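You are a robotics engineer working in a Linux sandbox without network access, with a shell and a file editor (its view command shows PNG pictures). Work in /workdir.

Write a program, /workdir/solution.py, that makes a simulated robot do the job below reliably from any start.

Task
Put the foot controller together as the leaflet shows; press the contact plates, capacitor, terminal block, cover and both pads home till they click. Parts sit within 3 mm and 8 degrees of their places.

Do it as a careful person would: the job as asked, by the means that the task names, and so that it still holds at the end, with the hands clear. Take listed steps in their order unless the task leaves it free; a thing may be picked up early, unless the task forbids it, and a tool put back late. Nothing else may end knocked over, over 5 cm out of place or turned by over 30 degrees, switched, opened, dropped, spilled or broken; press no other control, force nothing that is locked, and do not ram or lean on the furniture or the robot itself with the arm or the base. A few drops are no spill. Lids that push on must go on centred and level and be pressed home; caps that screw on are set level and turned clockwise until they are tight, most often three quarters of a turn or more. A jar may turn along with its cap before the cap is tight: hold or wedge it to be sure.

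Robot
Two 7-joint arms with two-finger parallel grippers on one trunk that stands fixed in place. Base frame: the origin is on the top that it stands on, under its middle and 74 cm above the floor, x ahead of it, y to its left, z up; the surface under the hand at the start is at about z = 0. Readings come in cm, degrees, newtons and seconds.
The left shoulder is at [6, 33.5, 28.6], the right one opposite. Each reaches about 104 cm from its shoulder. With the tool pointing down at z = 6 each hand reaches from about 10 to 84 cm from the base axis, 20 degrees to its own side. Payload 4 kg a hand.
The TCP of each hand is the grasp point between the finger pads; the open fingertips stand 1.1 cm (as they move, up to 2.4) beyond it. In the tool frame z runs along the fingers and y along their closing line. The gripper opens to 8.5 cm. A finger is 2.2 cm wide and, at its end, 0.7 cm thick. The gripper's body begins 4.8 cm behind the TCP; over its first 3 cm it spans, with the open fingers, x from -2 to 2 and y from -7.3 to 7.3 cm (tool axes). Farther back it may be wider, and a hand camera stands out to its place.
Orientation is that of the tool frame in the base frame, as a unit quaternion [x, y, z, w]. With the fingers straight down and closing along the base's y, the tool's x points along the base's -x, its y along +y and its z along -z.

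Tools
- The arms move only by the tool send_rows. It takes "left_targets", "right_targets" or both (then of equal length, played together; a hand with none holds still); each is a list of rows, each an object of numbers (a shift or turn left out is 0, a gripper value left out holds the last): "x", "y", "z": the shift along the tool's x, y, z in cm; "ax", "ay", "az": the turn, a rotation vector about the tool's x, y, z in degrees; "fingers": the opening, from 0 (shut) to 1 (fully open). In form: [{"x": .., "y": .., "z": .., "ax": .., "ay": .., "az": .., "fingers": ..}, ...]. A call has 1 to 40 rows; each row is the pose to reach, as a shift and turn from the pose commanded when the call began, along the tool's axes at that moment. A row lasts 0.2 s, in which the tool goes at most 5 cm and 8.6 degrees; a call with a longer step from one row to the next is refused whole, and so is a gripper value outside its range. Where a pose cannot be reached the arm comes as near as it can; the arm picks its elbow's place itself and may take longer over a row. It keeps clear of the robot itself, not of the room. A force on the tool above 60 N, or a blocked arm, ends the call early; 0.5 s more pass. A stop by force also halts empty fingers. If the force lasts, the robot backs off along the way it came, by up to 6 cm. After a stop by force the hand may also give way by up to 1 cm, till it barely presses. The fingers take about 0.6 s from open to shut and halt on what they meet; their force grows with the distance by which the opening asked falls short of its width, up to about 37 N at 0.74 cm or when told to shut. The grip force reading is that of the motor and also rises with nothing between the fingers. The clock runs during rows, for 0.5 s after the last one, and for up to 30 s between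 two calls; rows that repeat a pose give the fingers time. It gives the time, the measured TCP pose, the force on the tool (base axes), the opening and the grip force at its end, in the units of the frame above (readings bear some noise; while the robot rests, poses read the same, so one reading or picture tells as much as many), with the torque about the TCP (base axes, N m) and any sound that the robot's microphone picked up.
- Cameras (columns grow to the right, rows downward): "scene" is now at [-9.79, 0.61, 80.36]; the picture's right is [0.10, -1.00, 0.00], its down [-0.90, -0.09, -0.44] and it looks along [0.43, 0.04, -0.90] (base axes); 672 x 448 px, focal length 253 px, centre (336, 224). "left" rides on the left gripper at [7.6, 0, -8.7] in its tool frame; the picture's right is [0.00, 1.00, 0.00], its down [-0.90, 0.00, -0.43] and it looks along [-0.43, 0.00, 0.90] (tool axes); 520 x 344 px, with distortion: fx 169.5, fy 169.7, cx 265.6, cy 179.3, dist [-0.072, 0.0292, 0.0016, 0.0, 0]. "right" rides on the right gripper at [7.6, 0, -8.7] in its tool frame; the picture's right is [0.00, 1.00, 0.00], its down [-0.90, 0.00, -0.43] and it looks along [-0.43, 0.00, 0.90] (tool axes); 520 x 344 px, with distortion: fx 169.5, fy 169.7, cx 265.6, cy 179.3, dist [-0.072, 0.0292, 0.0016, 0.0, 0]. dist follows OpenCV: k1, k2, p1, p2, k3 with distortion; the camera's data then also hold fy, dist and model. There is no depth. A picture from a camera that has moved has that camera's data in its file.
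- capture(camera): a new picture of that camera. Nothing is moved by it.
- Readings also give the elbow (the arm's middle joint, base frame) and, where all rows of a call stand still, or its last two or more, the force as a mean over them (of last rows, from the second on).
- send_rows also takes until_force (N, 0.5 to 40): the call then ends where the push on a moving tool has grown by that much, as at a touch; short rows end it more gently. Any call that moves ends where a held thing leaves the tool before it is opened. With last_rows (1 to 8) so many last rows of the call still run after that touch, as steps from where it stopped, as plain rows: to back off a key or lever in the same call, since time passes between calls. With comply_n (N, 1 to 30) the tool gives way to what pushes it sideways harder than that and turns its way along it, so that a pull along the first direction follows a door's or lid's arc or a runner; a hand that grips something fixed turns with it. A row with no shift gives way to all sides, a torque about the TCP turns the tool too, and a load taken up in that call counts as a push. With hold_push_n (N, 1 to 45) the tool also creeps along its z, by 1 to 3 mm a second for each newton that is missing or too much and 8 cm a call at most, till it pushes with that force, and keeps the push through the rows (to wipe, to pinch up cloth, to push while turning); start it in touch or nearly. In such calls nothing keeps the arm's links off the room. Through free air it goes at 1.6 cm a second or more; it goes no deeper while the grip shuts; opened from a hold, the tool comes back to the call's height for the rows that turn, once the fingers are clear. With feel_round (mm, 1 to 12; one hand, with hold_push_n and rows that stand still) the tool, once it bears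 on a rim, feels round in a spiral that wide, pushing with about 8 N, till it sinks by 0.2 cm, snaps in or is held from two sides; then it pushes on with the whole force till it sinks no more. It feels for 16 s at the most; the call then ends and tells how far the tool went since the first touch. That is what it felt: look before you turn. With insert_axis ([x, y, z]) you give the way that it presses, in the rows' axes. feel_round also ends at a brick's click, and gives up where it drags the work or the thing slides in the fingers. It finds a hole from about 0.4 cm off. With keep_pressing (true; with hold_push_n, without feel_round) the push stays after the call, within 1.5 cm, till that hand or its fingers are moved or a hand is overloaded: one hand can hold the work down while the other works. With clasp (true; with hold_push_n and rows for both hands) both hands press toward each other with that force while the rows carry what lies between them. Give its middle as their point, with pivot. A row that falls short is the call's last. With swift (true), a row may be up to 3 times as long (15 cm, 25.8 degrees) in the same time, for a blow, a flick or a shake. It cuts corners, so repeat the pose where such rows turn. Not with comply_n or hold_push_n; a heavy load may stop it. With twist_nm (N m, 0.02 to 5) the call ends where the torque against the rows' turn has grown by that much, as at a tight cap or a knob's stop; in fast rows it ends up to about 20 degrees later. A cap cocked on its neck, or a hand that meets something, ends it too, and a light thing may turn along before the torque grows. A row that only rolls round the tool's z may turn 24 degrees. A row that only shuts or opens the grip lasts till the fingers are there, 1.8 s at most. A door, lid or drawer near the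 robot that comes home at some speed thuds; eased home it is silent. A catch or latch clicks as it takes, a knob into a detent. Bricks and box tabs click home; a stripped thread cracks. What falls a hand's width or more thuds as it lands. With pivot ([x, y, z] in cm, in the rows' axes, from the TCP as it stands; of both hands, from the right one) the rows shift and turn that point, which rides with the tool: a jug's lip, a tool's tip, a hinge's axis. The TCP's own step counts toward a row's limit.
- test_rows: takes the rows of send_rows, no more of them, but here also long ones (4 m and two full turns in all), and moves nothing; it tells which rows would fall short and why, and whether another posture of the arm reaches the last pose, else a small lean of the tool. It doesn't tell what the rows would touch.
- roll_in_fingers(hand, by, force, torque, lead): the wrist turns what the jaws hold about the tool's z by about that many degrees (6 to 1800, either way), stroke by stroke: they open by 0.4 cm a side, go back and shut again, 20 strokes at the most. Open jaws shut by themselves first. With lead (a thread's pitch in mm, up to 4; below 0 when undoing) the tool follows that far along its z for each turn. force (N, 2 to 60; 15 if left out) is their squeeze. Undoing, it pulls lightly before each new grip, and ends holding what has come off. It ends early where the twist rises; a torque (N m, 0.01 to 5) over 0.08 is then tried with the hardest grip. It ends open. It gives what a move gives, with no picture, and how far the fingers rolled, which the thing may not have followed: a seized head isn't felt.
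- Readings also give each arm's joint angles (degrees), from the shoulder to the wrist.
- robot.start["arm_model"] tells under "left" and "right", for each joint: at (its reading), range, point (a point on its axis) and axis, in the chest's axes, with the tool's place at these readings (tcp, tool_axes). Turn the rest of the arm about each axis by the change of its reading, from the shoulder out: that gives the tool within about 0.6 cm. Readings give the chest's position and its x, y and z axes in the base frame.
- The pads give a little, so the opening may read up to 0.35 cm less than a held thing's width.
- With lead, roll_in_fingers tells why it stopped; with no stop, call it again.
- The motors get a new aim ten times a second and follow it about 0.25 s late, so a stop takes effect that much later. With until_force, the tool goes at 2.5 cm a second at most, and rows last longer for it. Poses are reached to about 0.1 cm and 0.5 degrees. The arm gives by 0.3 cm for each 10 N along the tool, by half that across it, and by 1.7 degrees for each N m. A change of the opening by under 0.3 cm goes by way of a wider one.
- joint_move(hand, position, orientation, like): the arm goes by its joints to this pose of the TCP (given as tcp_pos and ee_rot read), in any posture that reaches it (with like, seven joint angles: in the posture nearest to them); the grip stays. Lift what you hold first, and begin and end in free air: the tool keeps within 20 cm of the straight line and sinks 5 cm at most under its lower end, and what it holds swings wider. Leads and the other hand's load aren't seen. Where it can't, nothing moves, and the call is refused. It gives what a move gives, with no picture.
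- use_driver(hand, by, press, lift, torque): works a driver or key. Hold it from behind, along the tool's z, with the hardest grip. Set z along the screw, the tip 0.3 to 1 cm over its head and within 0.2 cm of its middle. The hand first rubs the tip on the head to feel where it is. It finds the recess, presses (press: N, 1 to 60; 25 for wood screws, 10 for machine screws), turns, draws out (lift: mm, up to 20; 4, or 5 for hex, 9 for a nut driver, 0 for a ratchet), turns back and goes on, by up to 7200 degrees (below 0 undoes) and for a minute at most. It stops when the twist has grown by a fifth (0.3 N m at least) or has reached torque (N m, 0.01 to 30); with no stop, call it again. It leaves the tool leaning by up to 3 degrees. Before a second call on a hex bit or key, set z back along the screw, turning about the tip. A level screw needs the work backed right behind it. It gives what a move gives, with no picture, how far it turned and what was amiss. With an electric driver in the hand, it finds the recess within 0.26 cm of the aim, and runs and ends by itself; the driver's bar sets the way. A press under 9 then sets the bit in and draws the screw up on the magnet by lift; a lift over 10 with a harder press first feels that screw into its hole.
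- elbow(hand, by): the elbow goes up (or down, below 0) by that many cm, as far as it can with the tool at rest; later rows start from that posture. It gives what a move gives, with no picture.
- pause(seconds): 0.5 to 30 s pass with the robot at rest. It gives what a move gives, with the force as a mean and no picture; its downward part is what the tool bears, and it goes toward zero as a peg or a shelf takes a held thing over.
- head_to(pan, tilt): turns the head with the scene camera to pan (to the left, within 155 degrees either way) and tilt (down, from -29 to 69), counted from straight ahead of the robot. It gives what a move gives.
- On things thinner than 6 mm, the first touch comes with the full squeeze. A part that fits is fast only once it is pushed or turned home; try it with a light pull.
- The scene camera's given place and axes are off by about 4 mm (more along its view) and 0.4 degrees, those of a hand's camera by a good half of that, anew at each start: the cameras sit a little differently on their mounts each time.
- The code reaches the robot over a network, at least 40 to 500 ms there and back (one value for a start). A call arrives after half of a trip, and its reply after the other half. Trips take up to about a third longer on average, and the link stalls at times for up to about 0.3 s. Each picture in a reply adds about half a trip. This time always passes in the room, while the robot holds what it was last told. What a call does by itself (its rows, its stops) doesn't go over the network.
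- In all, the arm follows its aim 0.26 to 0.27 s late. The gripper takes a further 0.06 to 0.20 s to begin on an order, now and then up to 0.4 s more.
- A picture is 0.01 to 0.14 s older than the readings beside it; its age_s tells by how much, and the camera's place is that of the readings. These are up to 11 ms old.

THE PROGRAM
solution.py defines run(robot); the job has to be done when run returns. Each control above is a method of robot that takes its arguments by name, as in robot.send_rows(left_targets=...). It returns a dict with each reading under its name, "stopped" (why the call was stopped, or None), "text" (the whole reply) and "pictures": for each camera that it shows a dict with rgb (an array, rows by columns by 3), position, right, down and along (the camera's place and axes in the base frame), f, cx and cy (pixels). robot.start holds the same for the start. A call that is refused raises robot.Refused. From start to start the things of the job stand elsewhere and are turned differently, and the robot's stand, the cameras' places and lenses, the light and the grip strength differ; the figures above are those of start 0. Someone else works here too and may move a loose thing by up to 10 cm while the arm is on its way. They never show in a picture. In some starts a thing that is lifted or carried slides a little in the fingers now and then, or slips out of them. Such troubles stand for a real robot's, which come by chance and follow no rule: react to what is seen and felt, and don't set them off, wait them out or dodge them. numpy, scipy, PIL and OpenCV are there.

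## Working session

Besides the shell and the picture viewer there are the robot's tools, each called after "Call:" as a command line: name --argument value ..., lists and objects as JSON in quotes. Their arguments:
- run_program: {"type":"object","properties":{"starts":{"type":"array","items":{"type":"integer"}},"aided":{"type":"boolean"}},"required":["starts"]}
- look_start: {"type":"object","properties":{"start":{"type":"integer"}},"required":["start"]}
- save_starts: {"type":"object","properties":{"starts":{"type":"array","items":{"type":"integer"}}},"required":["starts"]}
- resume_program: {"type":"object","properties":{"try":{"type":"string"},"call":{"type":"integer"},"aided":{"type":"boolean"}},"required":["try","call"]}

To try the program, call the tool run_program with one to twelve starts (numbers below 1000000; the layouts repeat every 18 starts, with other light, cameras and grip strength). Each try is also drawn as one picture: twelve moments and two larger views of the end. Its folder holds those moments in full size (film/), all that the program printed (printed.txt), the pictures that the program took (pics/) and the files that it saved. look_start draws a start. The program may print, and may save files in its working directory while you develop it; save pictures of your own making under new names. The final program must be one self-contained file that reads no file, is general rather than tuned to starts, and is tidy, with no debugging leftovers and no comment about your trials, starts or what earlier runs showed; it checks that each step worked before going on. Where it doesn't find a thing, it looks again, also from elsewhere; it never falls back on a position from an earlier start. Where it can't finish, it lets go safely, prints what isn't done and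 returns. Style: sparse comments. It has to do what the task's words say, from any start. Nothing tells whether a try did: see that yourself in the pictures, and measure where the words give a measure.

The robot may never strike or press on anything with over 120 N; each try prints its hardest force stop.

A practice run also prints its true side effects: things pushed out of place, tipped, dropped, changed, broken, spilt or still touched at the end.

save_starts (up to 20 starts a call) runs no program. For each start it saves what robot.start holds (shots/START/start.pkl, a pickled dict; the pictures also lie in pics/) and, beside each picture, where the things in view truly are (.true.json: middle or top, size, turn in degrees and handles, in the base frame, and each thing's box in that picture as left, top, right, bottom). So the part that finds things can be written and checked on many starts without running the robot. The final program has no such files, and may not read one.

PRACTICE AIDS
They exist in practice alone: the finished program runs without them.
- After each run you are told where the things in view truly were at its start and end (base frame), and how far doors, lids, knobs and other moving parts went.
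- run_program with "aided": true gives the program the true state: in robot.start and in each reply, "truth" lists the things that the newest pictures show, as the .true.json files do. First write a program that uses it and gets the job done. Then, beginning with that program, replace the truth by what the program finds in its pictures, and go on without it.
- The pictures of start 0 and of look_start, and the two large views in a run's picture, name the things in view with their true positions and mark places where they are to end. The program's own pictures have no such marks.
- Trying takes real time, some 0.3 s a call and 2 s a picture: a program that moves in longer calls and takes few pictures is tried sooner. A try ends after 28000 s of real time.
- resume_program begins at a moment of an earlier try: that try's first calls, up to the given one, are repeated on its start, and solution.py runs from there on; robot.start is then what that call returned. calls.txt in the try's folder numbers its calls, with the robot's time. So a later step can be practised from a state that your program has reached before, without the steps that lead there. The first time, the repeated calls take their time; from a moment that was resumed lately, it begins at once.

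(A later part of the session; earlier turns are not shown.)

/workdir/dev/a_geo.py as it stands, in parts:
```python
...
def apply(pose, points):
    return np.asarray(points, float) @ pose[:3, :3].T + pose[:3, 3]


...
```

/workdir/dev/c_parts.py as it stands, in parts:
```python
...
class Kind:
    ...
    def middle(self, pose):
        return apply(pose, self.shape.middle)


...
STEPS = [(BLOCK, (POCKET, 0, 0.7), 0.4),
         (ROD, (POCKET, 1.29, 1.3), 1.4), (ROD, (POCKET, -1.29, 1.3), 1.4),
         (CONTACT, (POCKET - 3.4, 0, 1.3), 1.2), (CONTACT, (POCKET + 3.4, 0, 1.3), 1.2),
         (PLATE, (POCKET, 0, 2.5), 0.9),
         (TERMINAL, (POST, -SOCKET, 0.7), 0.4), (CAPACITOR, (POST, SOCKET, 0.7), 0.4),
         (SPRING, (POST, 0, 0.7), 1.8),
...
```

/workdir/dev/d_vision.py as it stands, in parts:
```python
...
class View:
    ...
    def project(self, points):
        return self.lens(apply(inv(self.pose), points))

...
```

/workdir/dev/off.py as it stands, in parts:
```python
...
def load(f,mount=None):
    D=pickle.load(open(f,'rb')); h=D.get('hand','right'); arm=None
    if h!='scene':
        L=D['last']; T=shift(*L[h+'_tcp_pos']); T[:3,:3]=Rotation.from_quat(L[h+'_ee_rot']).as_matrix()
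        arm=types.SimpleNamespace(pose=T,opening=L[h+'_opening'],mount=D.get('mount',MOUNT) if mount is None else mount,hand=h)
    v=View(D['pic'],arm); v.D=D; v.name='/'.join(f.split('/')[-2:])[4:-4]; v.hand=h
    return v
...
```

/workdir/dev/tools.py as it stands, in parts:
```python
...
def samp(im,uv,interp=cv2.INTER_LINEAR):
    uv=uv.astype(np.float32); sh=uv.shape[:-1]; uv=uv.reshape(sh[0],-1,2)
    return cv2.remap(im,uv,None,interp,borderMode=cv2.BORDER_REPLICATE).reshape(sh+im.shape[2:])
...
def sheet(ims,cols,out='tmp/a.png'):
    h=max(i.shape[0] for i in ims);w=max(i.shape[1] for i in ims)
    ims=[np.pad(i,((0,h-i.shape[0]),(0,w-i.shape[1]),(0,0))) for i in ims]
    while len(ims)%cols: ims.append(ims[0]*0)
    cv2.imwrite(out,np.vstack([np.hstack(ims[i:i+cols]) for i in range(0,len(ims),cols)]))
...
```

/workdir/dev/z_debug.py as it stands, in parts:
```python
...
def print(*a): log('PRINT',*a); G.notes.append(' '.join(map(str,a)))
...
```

```bash
cd /workdir && cat dev/tools.py && cat dev/slips.py && ls runs && df -h /workdir | tail -1 && du -sh runs
```

```text
import pickle,glob,sys
np.set_printoptions(precision=3, suppress=True, linewidth=200)
class V0:
    def __init__(s,f):
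        D=pickle.load(open(f,'rb')); P=D['pic']; s.D=D; s.name=f.split('/')[-1]; s.hand=D.get('hand','right')
        s.rgb=P['rgb'].astype(np.float32); G=shift(*P['position']); G[:3,:3]=Rotation.from_matrix(np.array([P['right'],P['down'],P['along']]).T).as_matrix()
        s.tool=G@inv(MOUNT); s.pose=G; s.f=np.array([P['f'],P.get('fy',P['f'])]); s.c=np.array([P['cx'],P['cy']])-.5; s.dist=P.get('dist',np.zeros(5))
    def project(s,pts):
        q=apply(inv(s.pose),pts); z=np.maximum(q[...,2],.1); x,y=q[...,0]/z,q[...,1]/z; r=x*x+y*y; k1,k2,p1,p2,k3=s.dist
        g=1+r*(k1+r*(k2+r*k3))
        return np.stack([x*g+2*p1*x*y+p2*(r+2*x*x),y*g+p1*(r+2*y*y)+2*p2*x*y],-1)*s.f+s.c
def samp(im,uv,interp=cv2.INTER_LINEAR):
    uv=uv.astype(np.float32); sh=uv.shape[:-1]; uv=uv.reshape(sh[0],-1,2)
    return cv2.remap(im,uv,None,interp,borderMode=cv2.BORDER_REPLICATE).reshape(sh+im.shape[2:])
def ortho(v,T,xr,yr,z,res=.025):
    X,Y=np.meshgrid(np.arange(xr[0],xr[1],res),np.arange(yr[1],yr[0],-res))
    im=samp(v.rgb,v.project(apply(T,np.stack([X,Y,X*0+z],-1))),cv2.INTER_CUBIC)[...,::-1]
    im=np.ascontiguousarray((255*(im.clip(0,255)/255)**.6).astype(np.uint8))
    for x in range(int(np.ceil(xr[0])),int(xr[1])+1):
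        for y in range(int(np.ceil(yr[0])),int(yr[1])+1):
            cv2.circle(im,(round((x-xr[0])/res),round((yr[1]-y)/res)),2 if x%5==0 and y%5==0 else 1,(0,0,255),-1)
    return im
def overlay(v,items,size=600,pad=8,gamma=.7):
    uvs=[]
    for sh,T in items:
        p,t,o=sh.edges_from(apply(inv(T),v.pose[:3,3])); uvs.append((v.project(apply(T,p)),o))
    a=np.vstack([u for u,o in uvs]).clip(0,v.rgb.shape[1::-1]); c=(a.min(0)+a.max(0))/2; h=(a.max(0)-a.min(0)).max()/2+pad
    g=np.linspace(h,-h,size); im=samp(v.rgb,np.stack(np.meshgrid(g+c[0],g+c[1]),-1),cv2.INTER_CUBIC)[...,::-1]
    im=np.ascontiguousarray((255*(im.clip(0,255)/255)**gamma).astype(np.uint8))
    for u,o in uvs:
        for q,k in zip((h-(u-c))/(2*h)*(size-1),o): cv2.circle(im,(round(q[0]*4),round(q[1]*4)),4,(0,0,255) if k else (255,0,255),-1,cv2.LINE_AA,2)
    cv2.putText(im,getattr(v,'name',''),(5,15),0,0.5,(0,255,255),1)
    return im
def sheet(ims,cols,out='tmp/a.png'):
    h=max(i.shape[0] for i in ims);w=max(i.shape[1] for i in ims)
    ims=[np.pad(i,((0,h-i.shape[0]),(0,w-i.shape[1]),(0,0))) for i in ims]
    while len(ims)%cols: ims.append(ims[0]*0)
    cv2.imwrite(out,np.vstack([np.hstack(ims[i:i+cols]) for i in range(0,len(ims),cols)]))
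from scipy.optimize import least_squares
def match0(v,pts,tan,reach):
    uv=v.project(pts); t=v.project(pts+.05*tan)-uv; t/=norm(t)[:,None]+1e-9; n=t[:,::-1]*[-1,1]
    s=np.arange(-reach-1,reach+1.01,.5)
    prof=sum(samp(v.rgb,uv[:,None]+n[:,None]*s[:,None]+t[:,None]*k,cv2.INTER_CUBIC) for k in(-1,0,1))/3
    g=norm((prof[:,2:]-prof[:,:-2])); s=s[1:-1]
    pk=(g[:,1:-1]>=g[:,:-2])&(g[:,1:-1]>g[:,2:]); sc=np.where(pk,g[:,1:-1]*np.exp(-.5*(s[1:-1]/(.6*reach))**2),0); k=sc.argmax(1)+1; i=np.arange(len(uv))
    a,b,c=g[i,k-1],g[i,k],g[i,k+1]; off=s[k]+.25*(a-c)/np.minimum(a-2*b+c,-1e-6)
    ok=(sc.max(1)>6)&(uv[:,0]>5)&(uv[:,0]<515)&(uv[:,1]>5)&(uv[:,1]<200)&(apply(inv(v.pose),pts)[:,2]>1)
    return uv+n*off[:,None],n,ok
def fitdims(build,P,free,views,mounts,fit_mount=False,reaches=(4,3,2,2,1.5,1.5)):
    # build(P)-> solids, marks, pose
    def allpts(P,idx=None):
        so,ma,T=build(P); E=[e for p in [*so,*ma] for e in p.edges]
        if idx is None:
            idx=np.array([(i,(k+.5)/c) for i,e in enumerate(E) for c in [int(norm(e[1]-e[0])/.2+.7)] for k in range(c)])
        A=np.array([e[0] for e in E])[idx[:,0].astype(int)];B=np.array([e[1] for e in E])[idx[:,0].astype(int)]
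        return apply(T,A+(B-A)*idx[:,1:]),idx
    P=dict(P); h=views[0].hand
    for reach in reaches:
        so,ma,T=build(P); sh=Shape(so,ma); W,idx=allpts(P); M=[]
        key={tuple(p):i for i,p in enumerate(sh.points)}
        for v in views:
            v.pose=v.tool@mounts[v.hand]
            p,t,o=sh.edges_from(apply(inv(T),v.pose[:3,3])); ii=np.array([key[tuple(q)] for q in p])
            u,n,ok=match0(v,apply(T,p),t@T[:3,:3].T,reach); M.append((ii[ok],u[ok],n[ok]))
        def res(x):
            Q=dict(P); Q.update({k:P[k]+d for k,d in zip(free,x)}); W,_=allpts(Q,idx); r=[]
            for v,(ii,u,n) in zip(views,M):
                if fit_mount: v.pose=v.tool@mounts[h]@shift(*x[-6:-3])@turn(*x[-3:])
                r.append(np.sum((v.project(W[ii])-u)*n,1))
            return np.r_[np.concatenate(r),x*.5]
        o=least_squares(res,np.zeros(len(free)+6*fit_mount),loss='cauchy',f_scale=.4,max_nfev=8,diff_step=None)
        P.update({k:P[k]+d for k,d in zip(free,o.x)})
        if fit_mount: mounts[h]=mounts[h]@shift(*o.x[-6:-3])@turn(*o.x[-3:])
    print({k:round(float(P[k]),3) for k in free},'med',np.median(np.abs(o.fun)).round(3),len(o.fun))
    for v in views: v.pose=v.tool@mounts[v.hand]
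    so,ma,T=build(P); return P,Shape(so,ma),T
def tpose(t):
    return flat(t['centre'][0],t['centre'][1],t['yaw'],t['centre'][2]-.6 if t['name']=='carbon rod' else t['foot_top_z'][0])
def hullmask(v,sh,T):
    m=np.zeros(v.rgb.shape[:2],np.uint8)
    for s in sh.solids: cv2.fillConvexPoly(m,cv2.convexHull(np.round(v.project(apply(T,s.corners)).clip(-2000,2000)*8).astype(np.int32)),1,8,3)
    return m
import sys,re,glob,numpy as np
for f in sorted(glob.glob(f'runs/{sys.argv[1]}*/log.txt')):
    print(f); name=''
    for l in open(f):
        m=re.search(r'close_look (.*) (True|False)',l)
        if m: name=m[1]
        m=re.search(r'ERR \[(.*?)\] yaw (\S+) ttilt (\d+)',l)
        if 'check_hold' in l and (not m or np.abs(np.fromstring(m[1],sep=' ')).max()>.15 or (int(m[3])>3 and 'rod' not in name)): print('  ',name,l.strip()[:170])
        if ('HEARD' in l and 'snap' not in l) or 'slipped' in l or 'STOP' in l or 'EXTRA' in l: print('  ',name,l.strip()[:260])
002_start0
003_start0
004_start0
005_start0
006_start0
007_start0
008_start1
008_start10
008_start11
008_start13
008_start16
008_start17
008_start3
008_start5
008_start8
009_start0
010_start0
011_start0
012_start1
012_start2
012_start3
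012_start4
012_start5
012_start6
/dev/vda        252G  2.6G   79G   4% /
1.2G	runs
```

```bash
cd /workdir && ls runs/012_start2 | head -100 | tr '\n' ' ' && echo && cat runs/012_start2/log.txt | cut -c1-200 | head -80
```

```text
calls.txt film film.png log.txt pics printed.txt solution.py v001_x_calibrate.pkl v002_x_calibrate.pkl v003_x_calibrate.pkl v004_x_calibrate.pkl v005_x_calibrate.pkl v006_x_survey.pkl v007_x_survey.pkl v008_x_survey.pkl v009_x_survey.pkl v010_x_survey.pkl v011_x_survey.pkl v012_x_.pkl v013_porcelain-block_close_look.pkl v014_porcelain-block_pick.pkl v015_porcelain-block_pick-shut.pkl v016_porcelain-block_pick-check_hold.pkl v017_porcelain-block_carry-check_hold.pkl v018_porcelain-block_inspect.pkl v019_porcelain-block_inspect.pkl v020_carbon-rod_close_look-calibrate.pkl v021_carbon-rod_close_look-calibrate.pkl v022_carbon-rod_close_look-calibrate.pkl v023_carbon-rod_close_look-calibrate.pkl v024_carbon-rod_close_look-calibrate.pkl v025_carbon-rod_close_look.pkl v026_carbon-rod_pick.pkl v027_carbon-rod_pick-shut.pkl v028_carbon-rod_pick-check_hold.pkl v029_carbon-rod_carry-check_hold.pkl v030_carbon-rod_inspect.pkl v031_carbon-rod_inspect.pkl v032_carbon-rod_close_look.pkl v033_carbon-rod_pick.pkl v034_carbon-rod_pick-shut.pkl v035_carbon-rod_pick-check_hold.pkl v036_carbon-rod_carry-check_hold.pkl v037_carbon-rod_inspect.pkl v038_carbon-rod_inspect.pkl v039_contact-plate_close_look.pkl v040_contact-plate_pick.pkl v041_contact-plate_pick-shut.pkl v042_contact-plate_pick-check_hold.pkl v043_contact-plate_carry-check_hold.pkl v044_contact-plate_inspect.pkl v045_contact-plate_inspect.pkl v046_contact-plate_close_look.pkl v047_contact-plate_pick.pkl v048_contact-plate_pick-shut.pkl v049_contact-plate_pick-check_hold.pkl v050_contact-plate_carry-check_hold.pkl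 v051_contact-plate_inspect.pkl v052_contact-plate_inspect.pkl v053_porcelain-plate_close_look.pkl v054_porcelain-plate_pick.pkl v055_porcelain-plate_pick-shut.pkl v056_porcelain-plate_pick-check_hold.pkl v057_porcelain-plate_carry-check_hold.pkl v058_porcelain-plate_inspect.pkl v059_porcelain-plate_inspect.pkl v060_terminal-block_close_look.pkl v061_terminal-block_pick.pkl v062_terminal-block_pick-shut.pkl v063_terminal-block_pick-check_hold.pkl v064_terminal-block_carry-check_hold.pkl v065_terminal-block_inspect.pkl v066_terminal-block_inspect.pkl v067_capacitor_close_look.pkl v068_capacitor_pick.pkl v069_capacitor_pick-shut.pkl v070_capacitor_pick-check_hold.pkl v071_capacitor_carry-check_hold.pkl v072_capacitor_inspect.pkl v073_capacitor_inspect.pkl v074_spring_close_look.pkl v075_spring_pick.pkl v076_spring_pick-shut.pkl v077_spring_pick-check_hold.pkl v078_spring_carry-check_hold.pkl v079_spring_inspect.pkl v080_spring_inspect.pkl v081_plunger_close_look.pkl v082_plunger_pick.pkl v083_plunger_pick-shut.pkl v084_plunger_pick-check_hold.pkl v085_plunger_carry-check_hold.pkl v086_plunger_inspect.pkl v087_plunger_inspect.pkl v088_cover_close_look.pkl v089_cover_pick.pkl v090_cover_pick-shut.pkl v091_cover_pick-check_hold.pkl v092_cover_carry-check_hold.pkl v093_cover_inspect.pkl 
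[24 36s] fit_mounts [26.4 12.  -0. ] -89.95 [ 7.6  0.  -8.7] [0. 0. 0.] [ 7.63 -0.11 -8.4 ] [ 0.15  0.05 -0.  ]
[48 62s] fit_mounts [26.4 12.  -0. ] -89.94 [ 7.6  0.  -8.7] [0. 0. 0.] [ 7.63 -0.08 -8.41] [ 0.16 -0.01 -0.06]
[48 62s] take_stock []
[54 82s] close_look porcelain block True v13 b[ -8.54 -15.14   1.27] lean 0 ERR [-0.05  0.02 -0.03] yaw 0.3 ttilt 0
[55 82s] choose right cost 3.4 w 4.5 fit True lean 16
[59 88s] probe False [ 0.06  0.04 -0.04]
[65 94s] check_hold v16 b[ -8.52 -15.1    4.82] lean 0 ERR [-0.    0.1  -0.08] yaw 0.2 ttilt 0 open 4.46 F 33.7
[68 98s] check_hold v17 b[-3.19 -0.03  3.83] lean 0 ERR [-0.03  0.08 -0.07] yaw 0.1 ttilt 0 open 4.46 F 33.8
[70 101s] probe True [-0.05  0.04  1.01]
[80 109s] inspect v19 off [-0.01 -0.06 -0.08] [ 0.47 -0.43  0.03] sup [0.7, 0.8] b[-3.18  0.07  1.89] lean 1 ERR [ 0.07 -0.02 -0.11] yaw 0.1 ttilt 0
[104 149s] fit_mounts [26.4  12.01 -0.  ] -89.96 [ 7.6   0.12 -8.59] [-0.   -0.22 -0.  ] [ 7.62 -0.08 -8.4 ] [ 0.16 -0.02 -0.06]
[108 154s] close_look carbon rod True v25 b[-23.48   9.98   1.4 ] lean 0 ERR [-0.03 -0.01 -0.  ] yaw -0.0 ttilt 9
[109 154s] choose left cost 6.4 w 5.6 fit True lean 0
[113 162s] probe False [ 0.04  0.02 -0.01]
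[119 168s] check_hold v28 b[-23.54   9.92   4.92] lean 0 ERR [ 0.01 -0.04 -0.08] yaw 0.2 ttilt 6 open 5.58 F 34.1
[123 176s] check_hold v29 b[-3.18  1.21  4.82] lean 0 ERR [ 0.02 -0.02  0.02] yaw 0.2 ttilt 6 open 5.58 F 33.8
[126 180s] probe True [0.01 0.05 1.33]
[136 190s] inspect v31 off [0.03 0.1  0.09] [ 1.84 -2.41 -1.23] sup [0.81, 0.85] b[-3.2   1.37  1.99] lean 3 ERR [0.07 0.   0.09] yaw -1.2 ttilt 11
[142 201s] close_look carbon rod True v32 b[-23.47   5.02   1.4 ] lean 0 ERR [ 0.01 -0.02 -0.  ] yaw -0.3 ttilt 9
[143 201s] choose left cost 7.7 w 5.6 fit True lean 16
[148 211s] probe False [0.04 0.06 0.01]
[154 217s] check_hold v35 b[-23.47   4.94   4.87] lean 0 ERR [ 0.03 -0.02 -0.03] yaw -0.3 ttilt 9 open 5.59 F 33.4
[157 221s] check_hold v36 b[-3.26 -1.28  4.9 ] lean 0 ERR [ 0.02 -0.04  0.  ] yaw -0.1 ttilt 9 open 5.59 F 33.8
[159 224s] probe True [0.04 0.   1.32]
[169 234s] inspect v38 off [-0.03 -0.07 -0.01] [-3.86  0.4   0.25] sup [0.56, 0.93] b[-3.18 -1.26  1.89] lean 4 ERR [ 0.04 -0.02 -0.01] yaw 0.3 ttilt 11
[176 254s] close_look contact plate True v39 b[15.52 11.08  1.09] lean 0 ERR [-0.   -0.11 -0.01] yaw 0.7 ttilt 0
[177 254s] choose right cost 0.1 w 3.8 fit True lean 0
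[181 260s] probe False [0.02 0.07 0.08]
[187 265s] check_hold v42 b[15.36 11.04  4.54] lean 0 ERR [-0.05  0.05  0.04] yaw -1.2 ttilt 0 open 3.81 F 33.7
[190 270s] check_hold v43 b[-6.58  0.04  5.21] lean 0 ERR [0.04 0.09 0.01] yaw -1.0 ttilt 0 open 3.81 F 33.9
[192 274s]   HEARD snap ['probe']
[192 274s] probe True [-0.01  0.    1.  ]
[202 282s] inspect v45 off [-0.05  0.05  0.  ] [2.27 1.67 1.38] sup [0.71, 0.59] b[-6.58 -0.01  2.39] lean 3 ERR [-0.01 -0.01 -0.01] yaw 0.5 ttilt 0
[206 286s] close_look contact plate True v46 b[-3.37  8.91  1.09] lean 0 ERR [ 0.01 -0.02 -0.01] yaw 1.5 ttilt 0
[207 286s] choose right cost 1.0 w 3.8 fit True lean 8
[211 292s] probe False [-0.   -0.05  0.03]
[217 296s] check_hold v49 b[-3.4   8.89  4.62] lean 0 ERR [-0.01  0.01  0.02] yaw 0.3 ttilt 0 open 3.8 F 33.5
[220 301s] check_hold v50 b[ 0.15 -0.03  5.1 ] lean 0 ERR [-0.03 -0.04  0.  ] yaw 1.0 ttilt 0 open 3.8 F 34.2
[222 305s]   HEARD snap ['probe']
[222 305s] probe True [ 0.07 -0.    1.02]
[232 313s] inspect v52 off [-0.01 -0.07 -0.18] [-2.03  0.15  0.18] sup [0.8, 0.68] b[0.21 0.03 2.21] lean 2 ERR [ 0.04 -0.   -0.19] yaw 1.2 ttilt 0
[236 317s] close_look porcelain plate True v53 b[  1.11 -10.21   0.4 ] lean 0 ERR [-0.01  0.09 -0.  ] yaw -0.0 ttilt 0
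[237 317s] choose right cost 0.1 w 4.4 fit True lean 0
[241 323s] probe False [-0.05 -0.    0.01]
[247 329s] check_hold v56 b[  1.16 -10.24   3.88] lean 0 ERR [-0.04  0.04 -0.02] yaw 0.2 ttilt 0 open 4.4 F 33.8
[250 334s] check_hold v57 b[-3.19  0.02  5.32] lean 0 ERR [ 0.02 -0.    0.02] yaw 0.3 ttilt 0 open 4.4 F 33.9
[252 337s] probe True [-0.06  0.02  0.97]
[262 345s] inspect v59 off [ 0.03 -0.03 -0.12] [-0.23  0.34 -0.1 ] sup [0.89, 0.93] b[-3.23  0.03  2.78] lean 0 ERR [ 0.03  0.04 -0.12] yaw -0.1 ttilt 0
[266 349s] close_look terminal block True v60 b[-11.64   8.24   0.89] lean 0 ERR [ 0.04  0.05 -0.02] yaw 0.3 ttilt 0
[267 349s] choose right cost 1.3 w 1.4 fit True lean 0
[271 355s] probe False [-0.05  0.   -0.02]
[277 360s] check_hold v63 b[-11.58   8.3    4.36] lean 0 ERR [-0.   -0.01 -0.04] yaw -0.3 ttilt 0 open 1.43 F 34.2
[280 365s] check_hold v64 b[ 4.78 -2.82  3.54] lean 0 ERR [-0.01  0.02 -0.06] yaw 0.2 ttilt 0 open 1.43 F 33.2
[282 368s]   HEARD snap ['probe']
[282 368s] probe True [-0.02  0.    1.01]
[292 377s] inspect v66 off [-0.04 -0.1  -0.17] [-1.75 -0.99 -0.81] sup [0.73, 0.76] b[ 4.85 -2.83  1.42] lean 2 ERR [ 0.07 -0.05 -0.18] yaw -0.8 ttilt 0
[296 381s] close_look capacitor True v67 b[  6.71 -17.68   0.99] lean 0 ERR [ 0.03 -0.01 -0.02] yaw 0.1 ttilt 0
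[297 381s] choose right cost 2.5 w 1.4 fit True lean 8
[302 392s] probe False [0.04 0.03 0.02]
[308 396s] check_hold v70 b[  6.75 -17.63   4.44] lean 0 ERR [-0.02 -0.06 -0.06] yaw 0.2 ttilt 0 open 1.4 F 33.9
[311 402s] check_hold v71 b[4.93 2.93 3.65] lean 0 ERR [ 0.04 -0.02 -0.05] yaw -0.1 ttilt 0 open 1.4 F 34.0
[313 405s]   HEARD snap ['probe']
[313 405s] probe True [0.06 0.01 1.  ]
[323 414s] inspect v73 off [-0.03 -0.03 -0.08] [0.1  0.91 0.24] sup [0.78, 0.77] b[4.82 2.93 1.6 ] lean 1 ERR [ 0.04 -0.01 -0.1 ] yaw 0.3 ttilt 0
[327 421s] close_look spring True v74 b[-3.52 13.56  1.08] lean 0 ERR [-0.04  0.03 -0.03] yaw 0.0 ttilt 0
[328 421s] choose right cost 0.3 w 1.6 fit True lean 0
[333 431s] probe False [ 0.02 -0.   -0.08]
[339 436s] check_hold v77 b[-3.48 13.56  4.54] lean 0 ERR [-0.04 -0.   -0.06] yaw 0.0 ttilt 0 open 1.56 F 34.1
[342 441s] check_hold v78 b[ 4.84 -0.06  5.03] lean 0 ERR [ 0.04 -0.03  0.03] yaw 0.0 ttilt 0 open 1.56 F 34.0
[344 445s] probe True [-0.06  0.05  1.  ]
[354 454s] inspect v80 off [-0.14  0.27 -0.03] [ 5.94  2.3  -1.95] sup [0.36, 0.92] b[4.7  0.16 1.74] lean 6 ERR [ 0.16  0.11 -0.06] yaw 0.0 ttilt 0
[358 460s] close_look plunger True v81 b[21.75 18.35  1.66] lean 0 ERR [ 0.07 -0.03 -0.04] yaw 0.0 ttilt 0
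[359 460s] choose right cost 1.5 w 2.6 fit True lean 8
[364 470s] probe False [-0.05 -0.02 -0.07]
[370 475s] check_hold v84 b[21.73 18.26  5.2 ] lean 0 ERR [-0.03 -0.01  0.  ] yaw 0.0 ttilt 0 open 2.63 F 33.9
[373 479s] check_hold v85 b[ 4.72 -0.04  5.96] lean 0 ERR [-0.04 -0.01 -0.04] yaw 0.0 ttilt 0 open 2.63 F 33.7
[377 485s] probe True [ 0.   -0.06  0.98]
[387 494s] inspect v87 off [ 0.03 -0.05 -0.08] [ 0.09 -0.08  3.77] sup [0.61, 0.72] b[ 4.86 -0.    3.08] lean 0 ERR [ 0.   -0.05 -0.12] yaw 0.0 ttilt 0
[391 498s] close_look cover True v88 b[25.64 -2.14  1.98] lean 0 ERR [-0.02  0.07 -0.02] yaw 0.3 ttilt 0
[392 498s] choose right cost 1.8 w 2.6 fit True lean 0
```

View /workdir/start0/pics/000_scene.png

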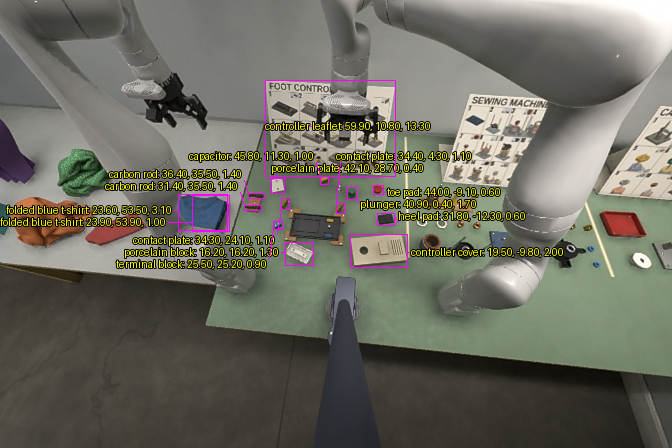

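```bash
cd /workdir && cat runs/012_start2/log.txt | cut -c1-200 | tail -n +81; python3 dev/slips.py 012; for s in 1 3 4 5 6; do echo == $s; grep -E "PRINT|TEST|Error" runs/012_start$s/log.txt | cut -c1-220; done
```

```text
[396 505s] probe False [ 0.06  0.01 -0.04]
[402 510s] check_hold v91 b[25.58 -2.22  5.48] lean 0 ERR [ 0.    0.03 -0.02] yaw 0.2 ttilt 0 open 2.62 F 33.4
[406 516s] check_hold v92 b[0.07 0.09 5.88] lean 0 ERR [ 0.09  0.04 -0.02] yaw -0.1 ttilt 0 open 2.62 F 34.2
[408 520s]   HEARD snap ['probe']
[408 520s] probe True [0.01 0.06 1.  ]
[418 529s] inspect v94 off [ 0.02 -0.01 -0.07] [-0.14 -0.32  0.26] sup [0.86, 0.84] b[ 0.01 -0.01  3.01] lean 0 ERR [-0.   -0.01 -0.09] yaw 0.3 ttilt 0
[422 533s] close_look heel pad True v95 b[ 2.66 10.22  0.59] lean 0 ERR [ 0.02  0.05 -0.01] yaw 0.1 ttilt 0
[423 533s] choose right cost 0.1 w 5.1 fit True lean 0
[427 538s] probe False [-0.01  0.05 -0.02]
[433 544s] check_hold v98 b[ 2.69 10.28  4.08] lean 0 ERR [-0.01  0.03 -0.02] yaw -0.3 ttilt 0 open 5.09 F 33.8
[437 550s] check_hold v99 b[-1.47  0.01  7.17] lean 0 ERR [ 0.01 -0.02 -0.03] yaw 0.0 ttilt 0 open 5.09 F 34.2
[439 554s]   HEARD snap ['probe']
[439 554s] probe True [0.01 0.01 1.01]
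[449 562s] inspect v101 off [-0.01  0.01 -0.1 ] [-0.28  1.53  0.19] sup [0.94, 0.85] b[-1.5   0.01  4.78] lean 2 ERR [ 0.01  0.01 -0.12] yaw 0.2 ttilt 0
[453 568s] close_look toe pad True v102 b[ 4.5  18.1   0.55] lean 0 ERR [ 0.    0.01 -0.05] yaw 0.0 ttilt 0
[454 568s] choose right cost 0.0 w 3.5 fit True lean 0
[458 574s] probe False [-0.05  0.04 -0.06]
[464 579s] check_hold v105 b[ 4.53 18.07  4.11] lean 0 ERR [-0.02 -0.01 -0.09] yaw 0.0 ttilt 1 open 3.48 F 33.3
[467 583s] check_hold v106 b[ 4.79 -0.05  6.97] lean 0 ERR [ 0.06  0.02 -0.13] yaw 0.0 ttilt 2 open 3.48 F 33.9
[470 588s]   HEARD snap ['probe']
[470 588s] probe True [0.01 0.06 0.93]
[480 596s] inspect v108 off [ 0.05 -0.01 -0.1 ] [-0.02 -0.26 -2.18] sup [0.95, 0.98] b[4.84 0.03 4.55] lean 0 ERR [ 0.03 -0.03 -0.15] yaw 0.0 ttilt 0
runs/012_start1/log.txt
   terminal block [324 462s]   HEARD pop ['release']
   capacitor [356 500s]   HEARD pop ['release']
   toe pad [574 806s] check_hold v107 b[ 8.02 11.99  2.68] lean 0 ERR [-0.   -0.   -0.32] yaw 0.0 ttilt 4 open 3.49 F 34.4
   toe pad [728 1008s] check_hold v133 b[ 7.98 11.96  2.38] lean 0 ERR [-0.03  0.04 -0.32] yaw 0.0 ttilt 4 open 3.51 F 34.1
   toe pad [793 1098s] check_hold v139 b[ 8.12 12.14  2.78] lean 0 ERR [ 0.05 -0.   -0.22] yaw 0.0 ttilt 1 open 3.48 F 33.7
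runs/012_start2/log.txt
runs/012_start3/log.txt
   contact plate [242 346s]   STOP stopped in row 3 (left hand): the held thing left the tool; the commanded pose is now the measured one ['pick']
   contact plate [243 347s]   STOP stopped in row 1 (left hand): the held thing left the tool; the commanded pose is now the measured one []
   contact plate [298 410s]   HEARD pop ['release']
   terminal block [616 846s] check_hold v139 b[-8.73 19.46  4.37] lean 0 ERR [-0.02 -0.    0.17] yaw -0.2 ttilt 1 open 2.62 F 43.2
   terminal block [619 851s] check_hold v140 b[ 4.69 -2.93  3.46] lean 0 ERR [-0.04  0.05  0.26] yaw 0.3 ttilt 1 open 2.62 F 43.0
   cover [901 1226s] PRINT The cover: it slipped out.
   cover [919 1247s]   STOP stopped in row 8 (left hand): the held thing left the tool; the commanded pose is now the measured one ['carry']
   cover [923 1253s] PRINT The cover: it slipped out.
   heel pad [997 1339s] check_hold v224 b[12.5   9.85  4.03] lean 0 ERR [ 0.07 -0.02 -0.17] yaw -0.3 ttilt 0 open 3.28 F 42.9
   toe pad [1028 1379s] check_hold v231 b[  5.79 -14.29   4.02] lean 0 ERR [ 0.05  0.   -0.18] yaw 0.0 ttilt 1 open 3.46 F 42.9
runs/012_start4/log.txt
   capacitor [523 789s]   HEARD pop ['release']
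runs/012_start5/log.txt
   toe pad [758 939s] check_hold v158 b[ 0.13 -9.92  2.57] lean 0 ERR [ 0.04  0.04 -0.43] yaw 0.0 ttilt 5 open 3.46 F 21.7
   toe pad [776 960s] check_hold v162 b[-0.04 -9.97  4.04] lean 0 ERR [ 0.02 -0.01 -0.16] yaw 0.0 ttilt 0 open 3.48 F 21.9
   toe pad [823 1024s] check_hold v164 b[-0.03 -9.87  2.6 ] lean 0 ERR [-0.01  0.01 -0.2 ] yaw 0.0 ttilt 2 open 3.48 F 22.1
   toe pad [890 1106s] check_hold v170 b[ 0.11 -9.95  2.51] lean 0 ERR [ 0.03 -0.03 -0.29] yaw 0.0 ttilt 1 open 3.49 F 21.8
runs/012_start6/log.txt
   toe pad [537 882s] check_hold v103 b[ 7.08 12.13  2.58] lean 0 ERR [ 0.03  0.04 -0.22] yaw 0.0 ttilt 1 open 3.5 F 38.0
   toe pad [599 984s] check_hold v109 b[ 7.1  12.01  2.48] lean 0 ERR [ 0.01  0.02 -0.22] yaw 0.0 ttilt 0 open 3.5 F 37.8
   toe pad [667 1092s] check_hold v115 b[ 7.15 11.99  2.63] lean 0 ERR [-0.01  0.07 -0.17] yaw 0.0 ttilt 1 open 3.48 F 37.3
== 1
[365 509s] PRINT The spring: no hand can look there.
[367 512s] PRINT The spring: no hand can look there.
[369 515s] PRINT The spring: no hand can look there.
[570 801s] PRINT The toe pad: it does not go in.
[723 1002s] PRINT The toe pad: it does not go in.
[787 1091s] PRINT The toe pad: it does not go in.
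== 3
[242 346s] PRINT The contact plate: the left arm was held up.
[243 347s] PRINT The contact plate: the left arm was held up.
[402 556s] PRINT The porcelain plate: it is nowhere to be seen.
[499 687s] PRINT The porcelain plate: it is nowhere to be seen.
[599 828s] PRINT The porcelain plate: it is nowhere to be seen.
[779 1066s] PRINT The spring: it is not where it was.
[901 1226s] PRINT The cover: it slipped out.
[919 1247s] PRINT The cover: the left arm was held up.
[923 1253s] PRINT The cover: it slipped out.
== 4
[262 402s] PRINT The contact plate: it is nowhere to be seen.
[350 542s] PRINT The contact plate: it is nowhere to be seen.
[438 680s] PRINT The contact plate: it is nowhere to be seen.
[734 1083s] PRINT The cover: it is nowhere to be seen.
[830 1212s] PRINT The cover: it is nowhere to be seen.
[926 1343s] PRINT The cover: it is nowhere to be seen.
[980 1430s] PRINT The heel pad: it does not go in.
[1039 1522s] PRINT The heel pad: it does not go in.
[1096 1610s] PRINT The heel pad: it does not go in.
== 5
[310 394s] PRINT The porcelain plate: it is nowhere to be seen.
[404 518s] PRINT The porcelain plate: it is nowhere to be seen.
[495 640s] PRINT The porcelain plate: it is nowhere to be seen.
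[573 728s] PRINT The spring: it is not where it was.
[585 741s] PRINT The spring: it is not where it was.
[599 757s] PRINT The spring: it is not where it was.
[754 935s] PRINT The toe pad: it does not go in.
[819 1018s] PRINT The toe pad: it does not go in.
[886 1102s] PRINT The toe pad: it does not go in.
== 6
[256 429s] PRINT The porcelain plate: it is not where it was.
[368 606s] PRINT The spring: no hand can look there.
[370 610s] PRINT The spring: no hand can look there.
[372 613s] PRINT The spring: no hand can look there.
[533 876s] PRINT The toe pad: it does not go in.
[595 978s] PRINT The toe pad: it does not go in.
[663 1086s] PRINT The toe pad: it does not go in.
```

```bash
cd /workdir && cat tmp/t8.py; cat tmp/t5.py; cat tmp/t7.py; sed -n 345,360p runs/012_start1/calls.txt | cut -c1-300; cat runs/012_start2/printed.txt | cut -c1-1500
```

```text
exec(open('dev/off.py').read())
ims=[]
for d in sorted(sum([glob.glob(f'runs/{a}') for a in sys.argv[1:]],[])):
    job,allv,vs=survey_job(d); truth=sum([v.D['truth'] for v in vs],[]); out=[]; t0=time.time()
    for part in sorted(job.parts,key=lambda p:-p.kind.shape.radius):
        k=part.kind; r=job.sightings(part,vs,False); ts=[t for t in truth if t['name']==TN[k.name]]
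        ok=[min([norm(p[:2,3]-t['centre'][:2]) for t in ts]+[9]) for s,p in r]
        g=max([s for (s,p),e in zip(r,ok) if e<.7]+[0]); b=max([s for (s,p),e in zip(r,ok) if e>1.5]+[0])
        part.pose=r[0][1] if r else None
        if g<.8 or b>g-.2: out.append(f'{k.name} {g:.2f}/{b:.2f}')
    print(d,round(time.time()-t0),out)
    job.room.carve(allv); h=(job.room.clutter==0).sum(2)[::-1,::-1]
    ims.append(cv2.resize(cv2.applyColorMap((h*17).astype(np.uint8),cv2.COLORMAP_JET),None,fx=3.5,fy=3.5,interpolation=0))
sheet(ims,3)
exec(open('dev/off.py').read())
import collections
res=collections.defaultdict(list); ims=[]
for d in sorted(glob.glob('runs/008_start*')):
    for f in sorted(glob.glob(d+'/close*.pkl')):
        name=f.split('_')[-1][:-4].replace('-',' '); k=KINDS[name]; t0=time.time(); v=load(f); t1=time.time()
        c=v.point_at(np.array([265,170.]),1)
        ts=[t for t in v.D['truth'] if t['name']==name]
        if not ts: continue
        t=min(ts,key=lambda t:norm(c-t['centre']))
        if norm(c-t['centre'])>4: continue
        r=seek(v,k,c,12); t2=time.time()
        good=[(s,p) for s,p in r if norm(p[:2,3]-t['centre'][:2])<1]
        bad=[(s,p) for s,p in r if min(norm(p[:2,3]-q['centre'][:2]) for q in ts)>1.5]
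        s,p=good[0] if good else (0,tpose(t))
        e=norm(p[:2,3]-t['centre'][:2]); ey=abs(wrap(bearing(p[:3,0])-t['yaw'],k.period)) if k.period else 0
        res[name].append((s,e,ey,bad[0][0] if bad else 0,t2-t1,t1-t0))
        if s<.6 or e>.4 or ey>2.5: v.name+=f' {s:.2f}'; ims.append(ov(v,[(k,p)]))
        if bad and bad[0][0]>.5: v.name=f'BAD {name} {bad[0][0]:.2f}'; ims.append(ov(v,[(k,bad[0][1])]))
for n,r in res.items():
    r=np.array(r); print(n,len(r),'score',np.sort(r[:,0])[[0,1,len(r)//2]],'err',r[:,1:3].max(0),'false',np.sort(r[:,3])[-2:],'t',r[:,4:].mean(0))
print(len(ims)); sheet(ims[:20],5)
exec(open('dev/off.py').read())
ims=[]
for a in sys.argv[1:]:
    run,n=a.split(':'); f=glob.glob(f'runs/{run}/v{int(n):03d}_*')[0]; v=load(f); D=v.D; k=STEPS[D['index']][0]; P=D['poses'][D['index']]
    r=seek(v,k,k.middle(P),4,k.stands+k.tumbles); s,p=r[0] if r else (0,P)
    print(a,k.name,round(s,2),round(support(k,p,v),2)); v.name=a
    ims.append(ov(v,[(k,p)],260,18)); own=v.coloured(*k.colours); v.rgb=np.dstack([own,v.mat,v.blind]).astype(np.float32)*160; ims.append(ov(v,[(k,p)],260,18))
sheet(ims,6)
345 485.8 s capture
346 487.2 s send_rows
347 488.4 s pause
348 488.6 s capture
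349 492.3 s send_rows
350 493.5 s pause
351 493.7 s capture
352 494.9 s send_rows
353 495.9 s send_rows
354 496.8 s send_rows
355 498.8 s send_rows
356 500.2 s send_rows
357 501.5 s send_rows
358 501.9 s test_rows
359 503.5 s send_rows
360 504.7 s pause
done 13 cpu 48 | 
```

```bash
cd /workdir && cp solution.py tmp/solution_012.py && cat > solution.py <<'EOF'
import numpy as np
def run(robot):
    def show(tag,r,h='right'):
        print(tag,r['clock'],r[h+'_tcp_pos'],r[h+'_force'],r[h+'_moment'],r[h+'_opening'],r[h+'_grip_force'],r.get('heard'),r.get('stopped'))
    S=robot.start
    print([k for k in S])
    show('start',S)
    r=robot.pause(seconds=1); show('pause',r)
    for i in range(4):
        r=robot.send_rows(right_targets=[{}]*2); show('still',r)
    r=robot.send_rows(right_targets=[{'fingers':(r['right_opening']+.8)/8.5}]); show('open',r)
    r=robot.send_rows(right_targets=[{'z':-1},{'z':-3}]); show('up',r)
    r=robot.send_rows(right_targets=[{'fingers':0}]); show('shut',r)
    r=robot.send_rows(right_targets=[{'z':.25*k} for k in range(1,14)],until_force=12); show('press',r)
    r=robot.send_rows(right_targets=[{'z':-1},{'z':-3}]); show('up',r)
EOF
```

```text
(no output)
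```

Call:
resume_program --try "012_start1" --call 355

```text
start 1: the program crashed; ended at 505 s after 6 calls; force stops 0; side effects: fc capacitor is still touched; picture: runs/013_start1/film.png
truly, at the start (base frame, cm): porcelain block middle [41.6, 26.7, 1.3], turned 14.0 degrees; carbon rod middle [31.4, 35.5, 1.4], turned -90.0 degrees; carbon rod middle [36.4, 35.5, 1.4], turned -90.0 degrees; porcelain plate middle [42.8, 35.3, 0.4], turned -87.0 degrees; return spring middle [12.7, 2.6, 1.1], turned 132.0 degrees; plunger middle [32.1, 25.1, 1.7], turned 61.0 degrees; contact plate middle [13.3, 15.3, 1.1], turned -55.0 degrees; contact plate middle [20.3, 33.8, 1.1], turned -75.0 degrees; capacitor middle [33.7, -17.6, 1.0], turned 123.0 degrees; terminal block middle [44.6, 19.5, 0.9], turned -28.0 degrees; controller cover middle [18.5, -12.7, 2.0], turned 176.0 degrees; toe pad middle [20.4, -2.0, 0.6], turned 108.0 degrees; heel pad middle [35.0, -5.9, 0.6], turned -14.0 degrees; controller leaflet middle [59.1, 4.0, 13.3], turned -85.0 degrees; controller base middle [26.4, 12.0, 1.3], turned -90.0 degrees; armature middle [39.9, -28.1, 6.7], turned -90.0 degrees
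truly, at the end (base frame, cm): porcelain block middle [26.4, 15.2, 2.0], turned 90.0 degrees; carbon rod middle [27.7, 15.2, 1.9], turned 90.0 degrees; carbon rod middle [25.1, 15.1, 1.9], turned 90.0 degrees; porcelain plate middle [26.4, 15.2, 2.9], turned -90.0 degrees; return spring middle [12.7, 2.6, 1.1], turned 132.0 degrees; plunger middle [40.4, 23.7, 1.7], turned 60.0 degrees; contact plate middle [26.4, 18.6, 2.4], turned -89.0 degrees; contact plate middle [26.4, 11.8, 2.4], turned 89.0 degrees; capacitor middle [29.3, 7.2, 1.7], turned 90.0 degrees; terminal block middle [23.5, 7.2, 1.7], turned -90.0 degrees; controller cover middle [18.5, -12.7, 2.0], turned 176.0 degrees; toe pad middle [20.4, -2.0, 0.6], turned 108.0 degrees; heel pad middle [35.0, -5.9, 0.6], turned -14.0 degrees; controller base middle [26.4, 12.0, 1.3], turned -90.0 degrees; controller leaflet middle [59.1, 4.0, 13.3], turned -85.0 degrees; oil ring middle [31.9, -24.9, 0.4], turned -90.0 degrees
['stopped', 'text', 'clock', 'left_tcp_pos', 'left_ee_rot', 'left_force', 'left_moment', 'left_opening', 'left_grip_force', 'left_joint angles', 'left_elbow', 'right_tcp_pos', 'right_ee_rot', 'right_force', 'right_moment', 'right_opening', 'right_grip_force', 'right_joint angles', 'right_elbow', "left joints allow a turn about the tool's z of", 'chest position', 'chest axes', 'head pan, tilt', 'heard', 'stopped in row 7 (left hand)', 'pictures', 'arm_model']
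start 498.8 [20.9, -58.79, 32.84] [0.2, -0.4, 0.7] [0.02, -0.01, 0.04] 8.49 0.1 snap stopped in row 7 (left hand): the force on the tool changed by as much as was asked; the commanded pose now lies on the row's line, as far along as the tool got
pause 500.5 [20.9, -58.79, 32.84] [0.0, 0.9, 0.1] [-0.04, 0.01, 0.01] 8.49 0.0 None None
still 501.6 [20.9, -58.79, 32.83] [-0.1, 0.2, 0.6] [-0.04, -0.02, 0.01] 8.49 0.1 None None
still 502.8 [20.9, -58.79, 32.84] [-0.3, 0.0, 0.1] [-0.02, -0.01, 0.02] 8.49 0.0 None None
still 503.9 [20.9, -58.79, 32.83] [-0.1, -0.3, -0.6] [0.0, -0.02, -0.01] 8.49 0.0 None None
still 505.1 [20.9, -58.79, 32.84] [0.5, -0.3, 0.1] [0.0, 0.01, -0.01] 8.49 0.0 pop None
Traceback (most recent call last):
  File "solution.py", line 11, in run
    r=robot.send_rows(right_targets=[{'fingers':(r['right_opening']+.8)/8.5}]); show('open',r)
Refused: 1.0929411764705883 is not a number from 0 to 1
```

```bash
cd /workdir && cat > solution.py <<'EOF'
import numpy as np
def run(robot):
    def show(tag,r,h='left'):
        print(tag,r['clock'],r[h+'_tcp_pos'],r[h+'_force'],r[h+'_moment'],r[h+'_opening'],r[h+'_grip_force'],r.get('heard'),(r.get('stopped') or '')[:60])
    S=robot.start
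    show('start',S)
    r=robot.pause(seconds=1); show('pause',r)
    for i in range(6):
        r=robot.pause(seconds=1); show('pause',r)
    r=robot.send_rows(left_targets=[{'fingers':(r['left_opening']+.8)/8.5}]); show('open',r)
    r=robot.send_rows(left_targets=[{'z':-1},{'z':-3}]); show('up',r)
    r=robot.send_rows(left_targets=[{'fingers':0}]); show('shut',r)
    r=robot.send_rows(left_targets=[{'z':.25*k} for k in range(1,14)],until_force=12); show('press',r)
    r=robot.pause(seconds=3); show('pause',r)
    r=robot.send_rows(left_targets=[{'z':-1},{'z':-3}]); show('up',r)
    r=robot.pause(seconds=20); show('pause',r)
EOF
```

```text
(no output)
```

Call:
resume_program --try "012_start1" --call 355

```text
start 1: the program ran to its end; ended at 543 s after 14 calls; force stops 0; side effects: none; picture: runs/014_start1/film.png
truly, at the start (base frame, cm): porcelain block middle [41.6, 26.7, 1.3], turned 14.0 degrees; carbon rod middle [31.4, 35.5, 1.4], turned -90.0 degrees; carbon rod middle [36.4, 35.5, 1.4], turned -90.0 degrees; porcelain plate middle [42.8, 35.3, 0.4], turned -87.0 degrees; return spring middle [12.7, 2.6, 1.1], turned 132.0 degrees; plunger middle [32.1, 25.1, 1.7], turned 61.0 degrees; contact plate middle [13.3, 15.3, 1.1], turned -55.0 degrees; contact plate middle [20.3, 33.8, 1.1], turned -75.0 degrees; capacitor middle [33.7, -17.6, 1.0], turned 123.0 degrees; terminal block middle [44.6, 19.5, 0.9], turned -28.0 degrees; controller cover middle [18.5, -12.7, 2.0], turned 176.0 degrees; toe pad middle [20.4, -2.0, 0.6], turned 108.0 degrees; heel pad middle [35.0, -5.9, 0.6], turned -14.0 degrees; controller leaflet middle [59.1, 4.0, 13.3], turned -85.0 degrees; controller base middle [26.4, 12.0, 1.3], turned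 -90.0 degrees; armature middle [39.9, -28.1, 6.7], turned -90.0 degrees
truly, at the end (base frame, cm): porcelain block middle [26.4, 15.2, 2.0], turned 90.0 degrees; carbon rod middle [27.7, 15.2, 1.9], turned 90.0 degrees; porcelain plate middle [26.4, 15.2, 2.9], turned -90.0 degrees; return spring middle [12.7, 2.6, 1.1], turned 132.0 degrees; plunger middle [40.4, 23.7, 1.7], turned 60.0 degrees; contact plate middle [26.4, 18.6, 2.4], turned -89.0 degrees; contact plate middle [26.4, 11.8, 2.4], turned 89.0 degrees; capacitor middle [29.3, 7.2, 1.7], turned 90.0 degrees; terminal block middle [23.5, 7.2, 1.7], turned -90.0 degrees; controller cover middle [18.5, -12.7, 2.0], turned 176.0 degrees; toe pad middle [20.4, -2.0, 0.6], turned 108.0 degrees; heel pad middle [35.0, -5.9, 0.6], turned -14.0 degrees; controller base middle [26.4, 12.0, 1.3], turned -90.0 degrees; controller leaflet middle [59.1, 4.0, 13.3], turned -85.0 degrees; top end bell middle [24.9, -70.0, 2.5], turned -90.0 degrees; oil ring middle [31.9, -24.9, 0.4], turned -90.0 degrees
start 498.8 [29.53, 7.2, 4.4] [0.1, -0.5, -0.2] [0.0, -0.05, 0.07] 2.58 34.9 snap stopped in row 7 (left hand): the force on the tool changed 
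pause 500.5 [29.52, 7.21, 4.4] [-0.9, -1.0, -0.4] [0.15, 0.01, 0.22] 2.58 34.5 None 
pause 502.2 [29.52, 7.21, 4.4] [-0.3, -1.2, 1.0] [0.19, -0.01, 0.23] 2.58 34.7 None 
pause 503.9 [29.52, 7.21, 4.4] [-1.2, 0.0, 0.2] [0.1, 0.0, 0.22] 2.58 35.4 None 
pause 505.6 [29.54, 7.21, 4.39] [0.1, -1.3, 0.2] [0.0, 0.0, -0.01] 2.58 34.5 pop 
pause 507.3 [29.54, 7.21, 4.39] [-0.4, 0.9, -0.1] [-0.03, 0.02, -0.01] 2.58 34.8 None 
pause 509.0 [29.54, 7.21, 4.39] [0.1, 0.7, 0.0] [0.01, -0.01, -0.01] 2.58 34.9 None 
pause 510.7 [29.54, 7.21, 4.39] [0.0, 0.3, 0.4] [-0.02, 0.01, 0.0] 2.58 34.8 None 
open 512.1 [29.54, 7.21, 4.38] [0.6, -0.6, -0.2] [0.04, -0.06, 0.01] 3.37 0.1 None 
up 513.2 [30.04, 7.25, 7.43] [-0.5, -0.2, 0.1] [-0.03, 0.03, 0.01] 3.37 0.0 None 
shut 514.5 [30.06, 7.24, 7.4] [-0.4, -0.2, -0.5] [0.0, 0.02, -0.01] 0.0 27.8 None 
press 517.7 [29.62, 7.22, 5.16] [0.1, 0.9, 0.5] [0.02, -0.01, -0.01] 0.0 25.1 snap stopped in row 12 (left hand): the force on the tool changed
pause 521.4 [29.62, 7.2, 5.17] [0.3, 0.6, 0.7] [-0.02, -0.02, 0.01] 0.0 28.2 None 
up 522.5 [30.02, 7.25, 8.19] [0.3, 0.2, 0.3] [0.0, -0.01, -0.02] 0.0 27.7 None 
pause 543.2 [30.01, 7.27, 8.16] [-0.3, 0.4, -0.9] [0.02, -0.02, 0.0] 0.0 28.1 None
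```

```bash
cd /workdir
cat > tmp/t9.py <<'EOF'
exec(open('dev/off.py').read())
ims=[]
for n in (16,28,42,56,63,70,77,84,91,98,105,65,72,44,79):
    f=glob.glob(f'runs/012_start2/v{n:03d}_*')[0]; v=load(f); D=v.D; k=STEPS[D['index']][0]
    P=v.holder@D['held'] if D['held'] is not None else D['poses'][D['index']]
    c=v.project(k.middle(P)); h=max(30,int(np.abs(v.project(apply(P,k.shape.corners))-c).max()+6))
    g=np.linspace(h,-h,280); im=samp(v.rgb,np.stack(np.meshgrid(g+c[0],g+c[1]),-1),cv2.INTER_CUBIC)[...,::-1]
    ims.append((255*(im.clip(0,255)/255)**.7).astype(np.uint8))
sheet(ims,5)
EOF
python3 tmp/t9.py
```

```text
(no output)
```

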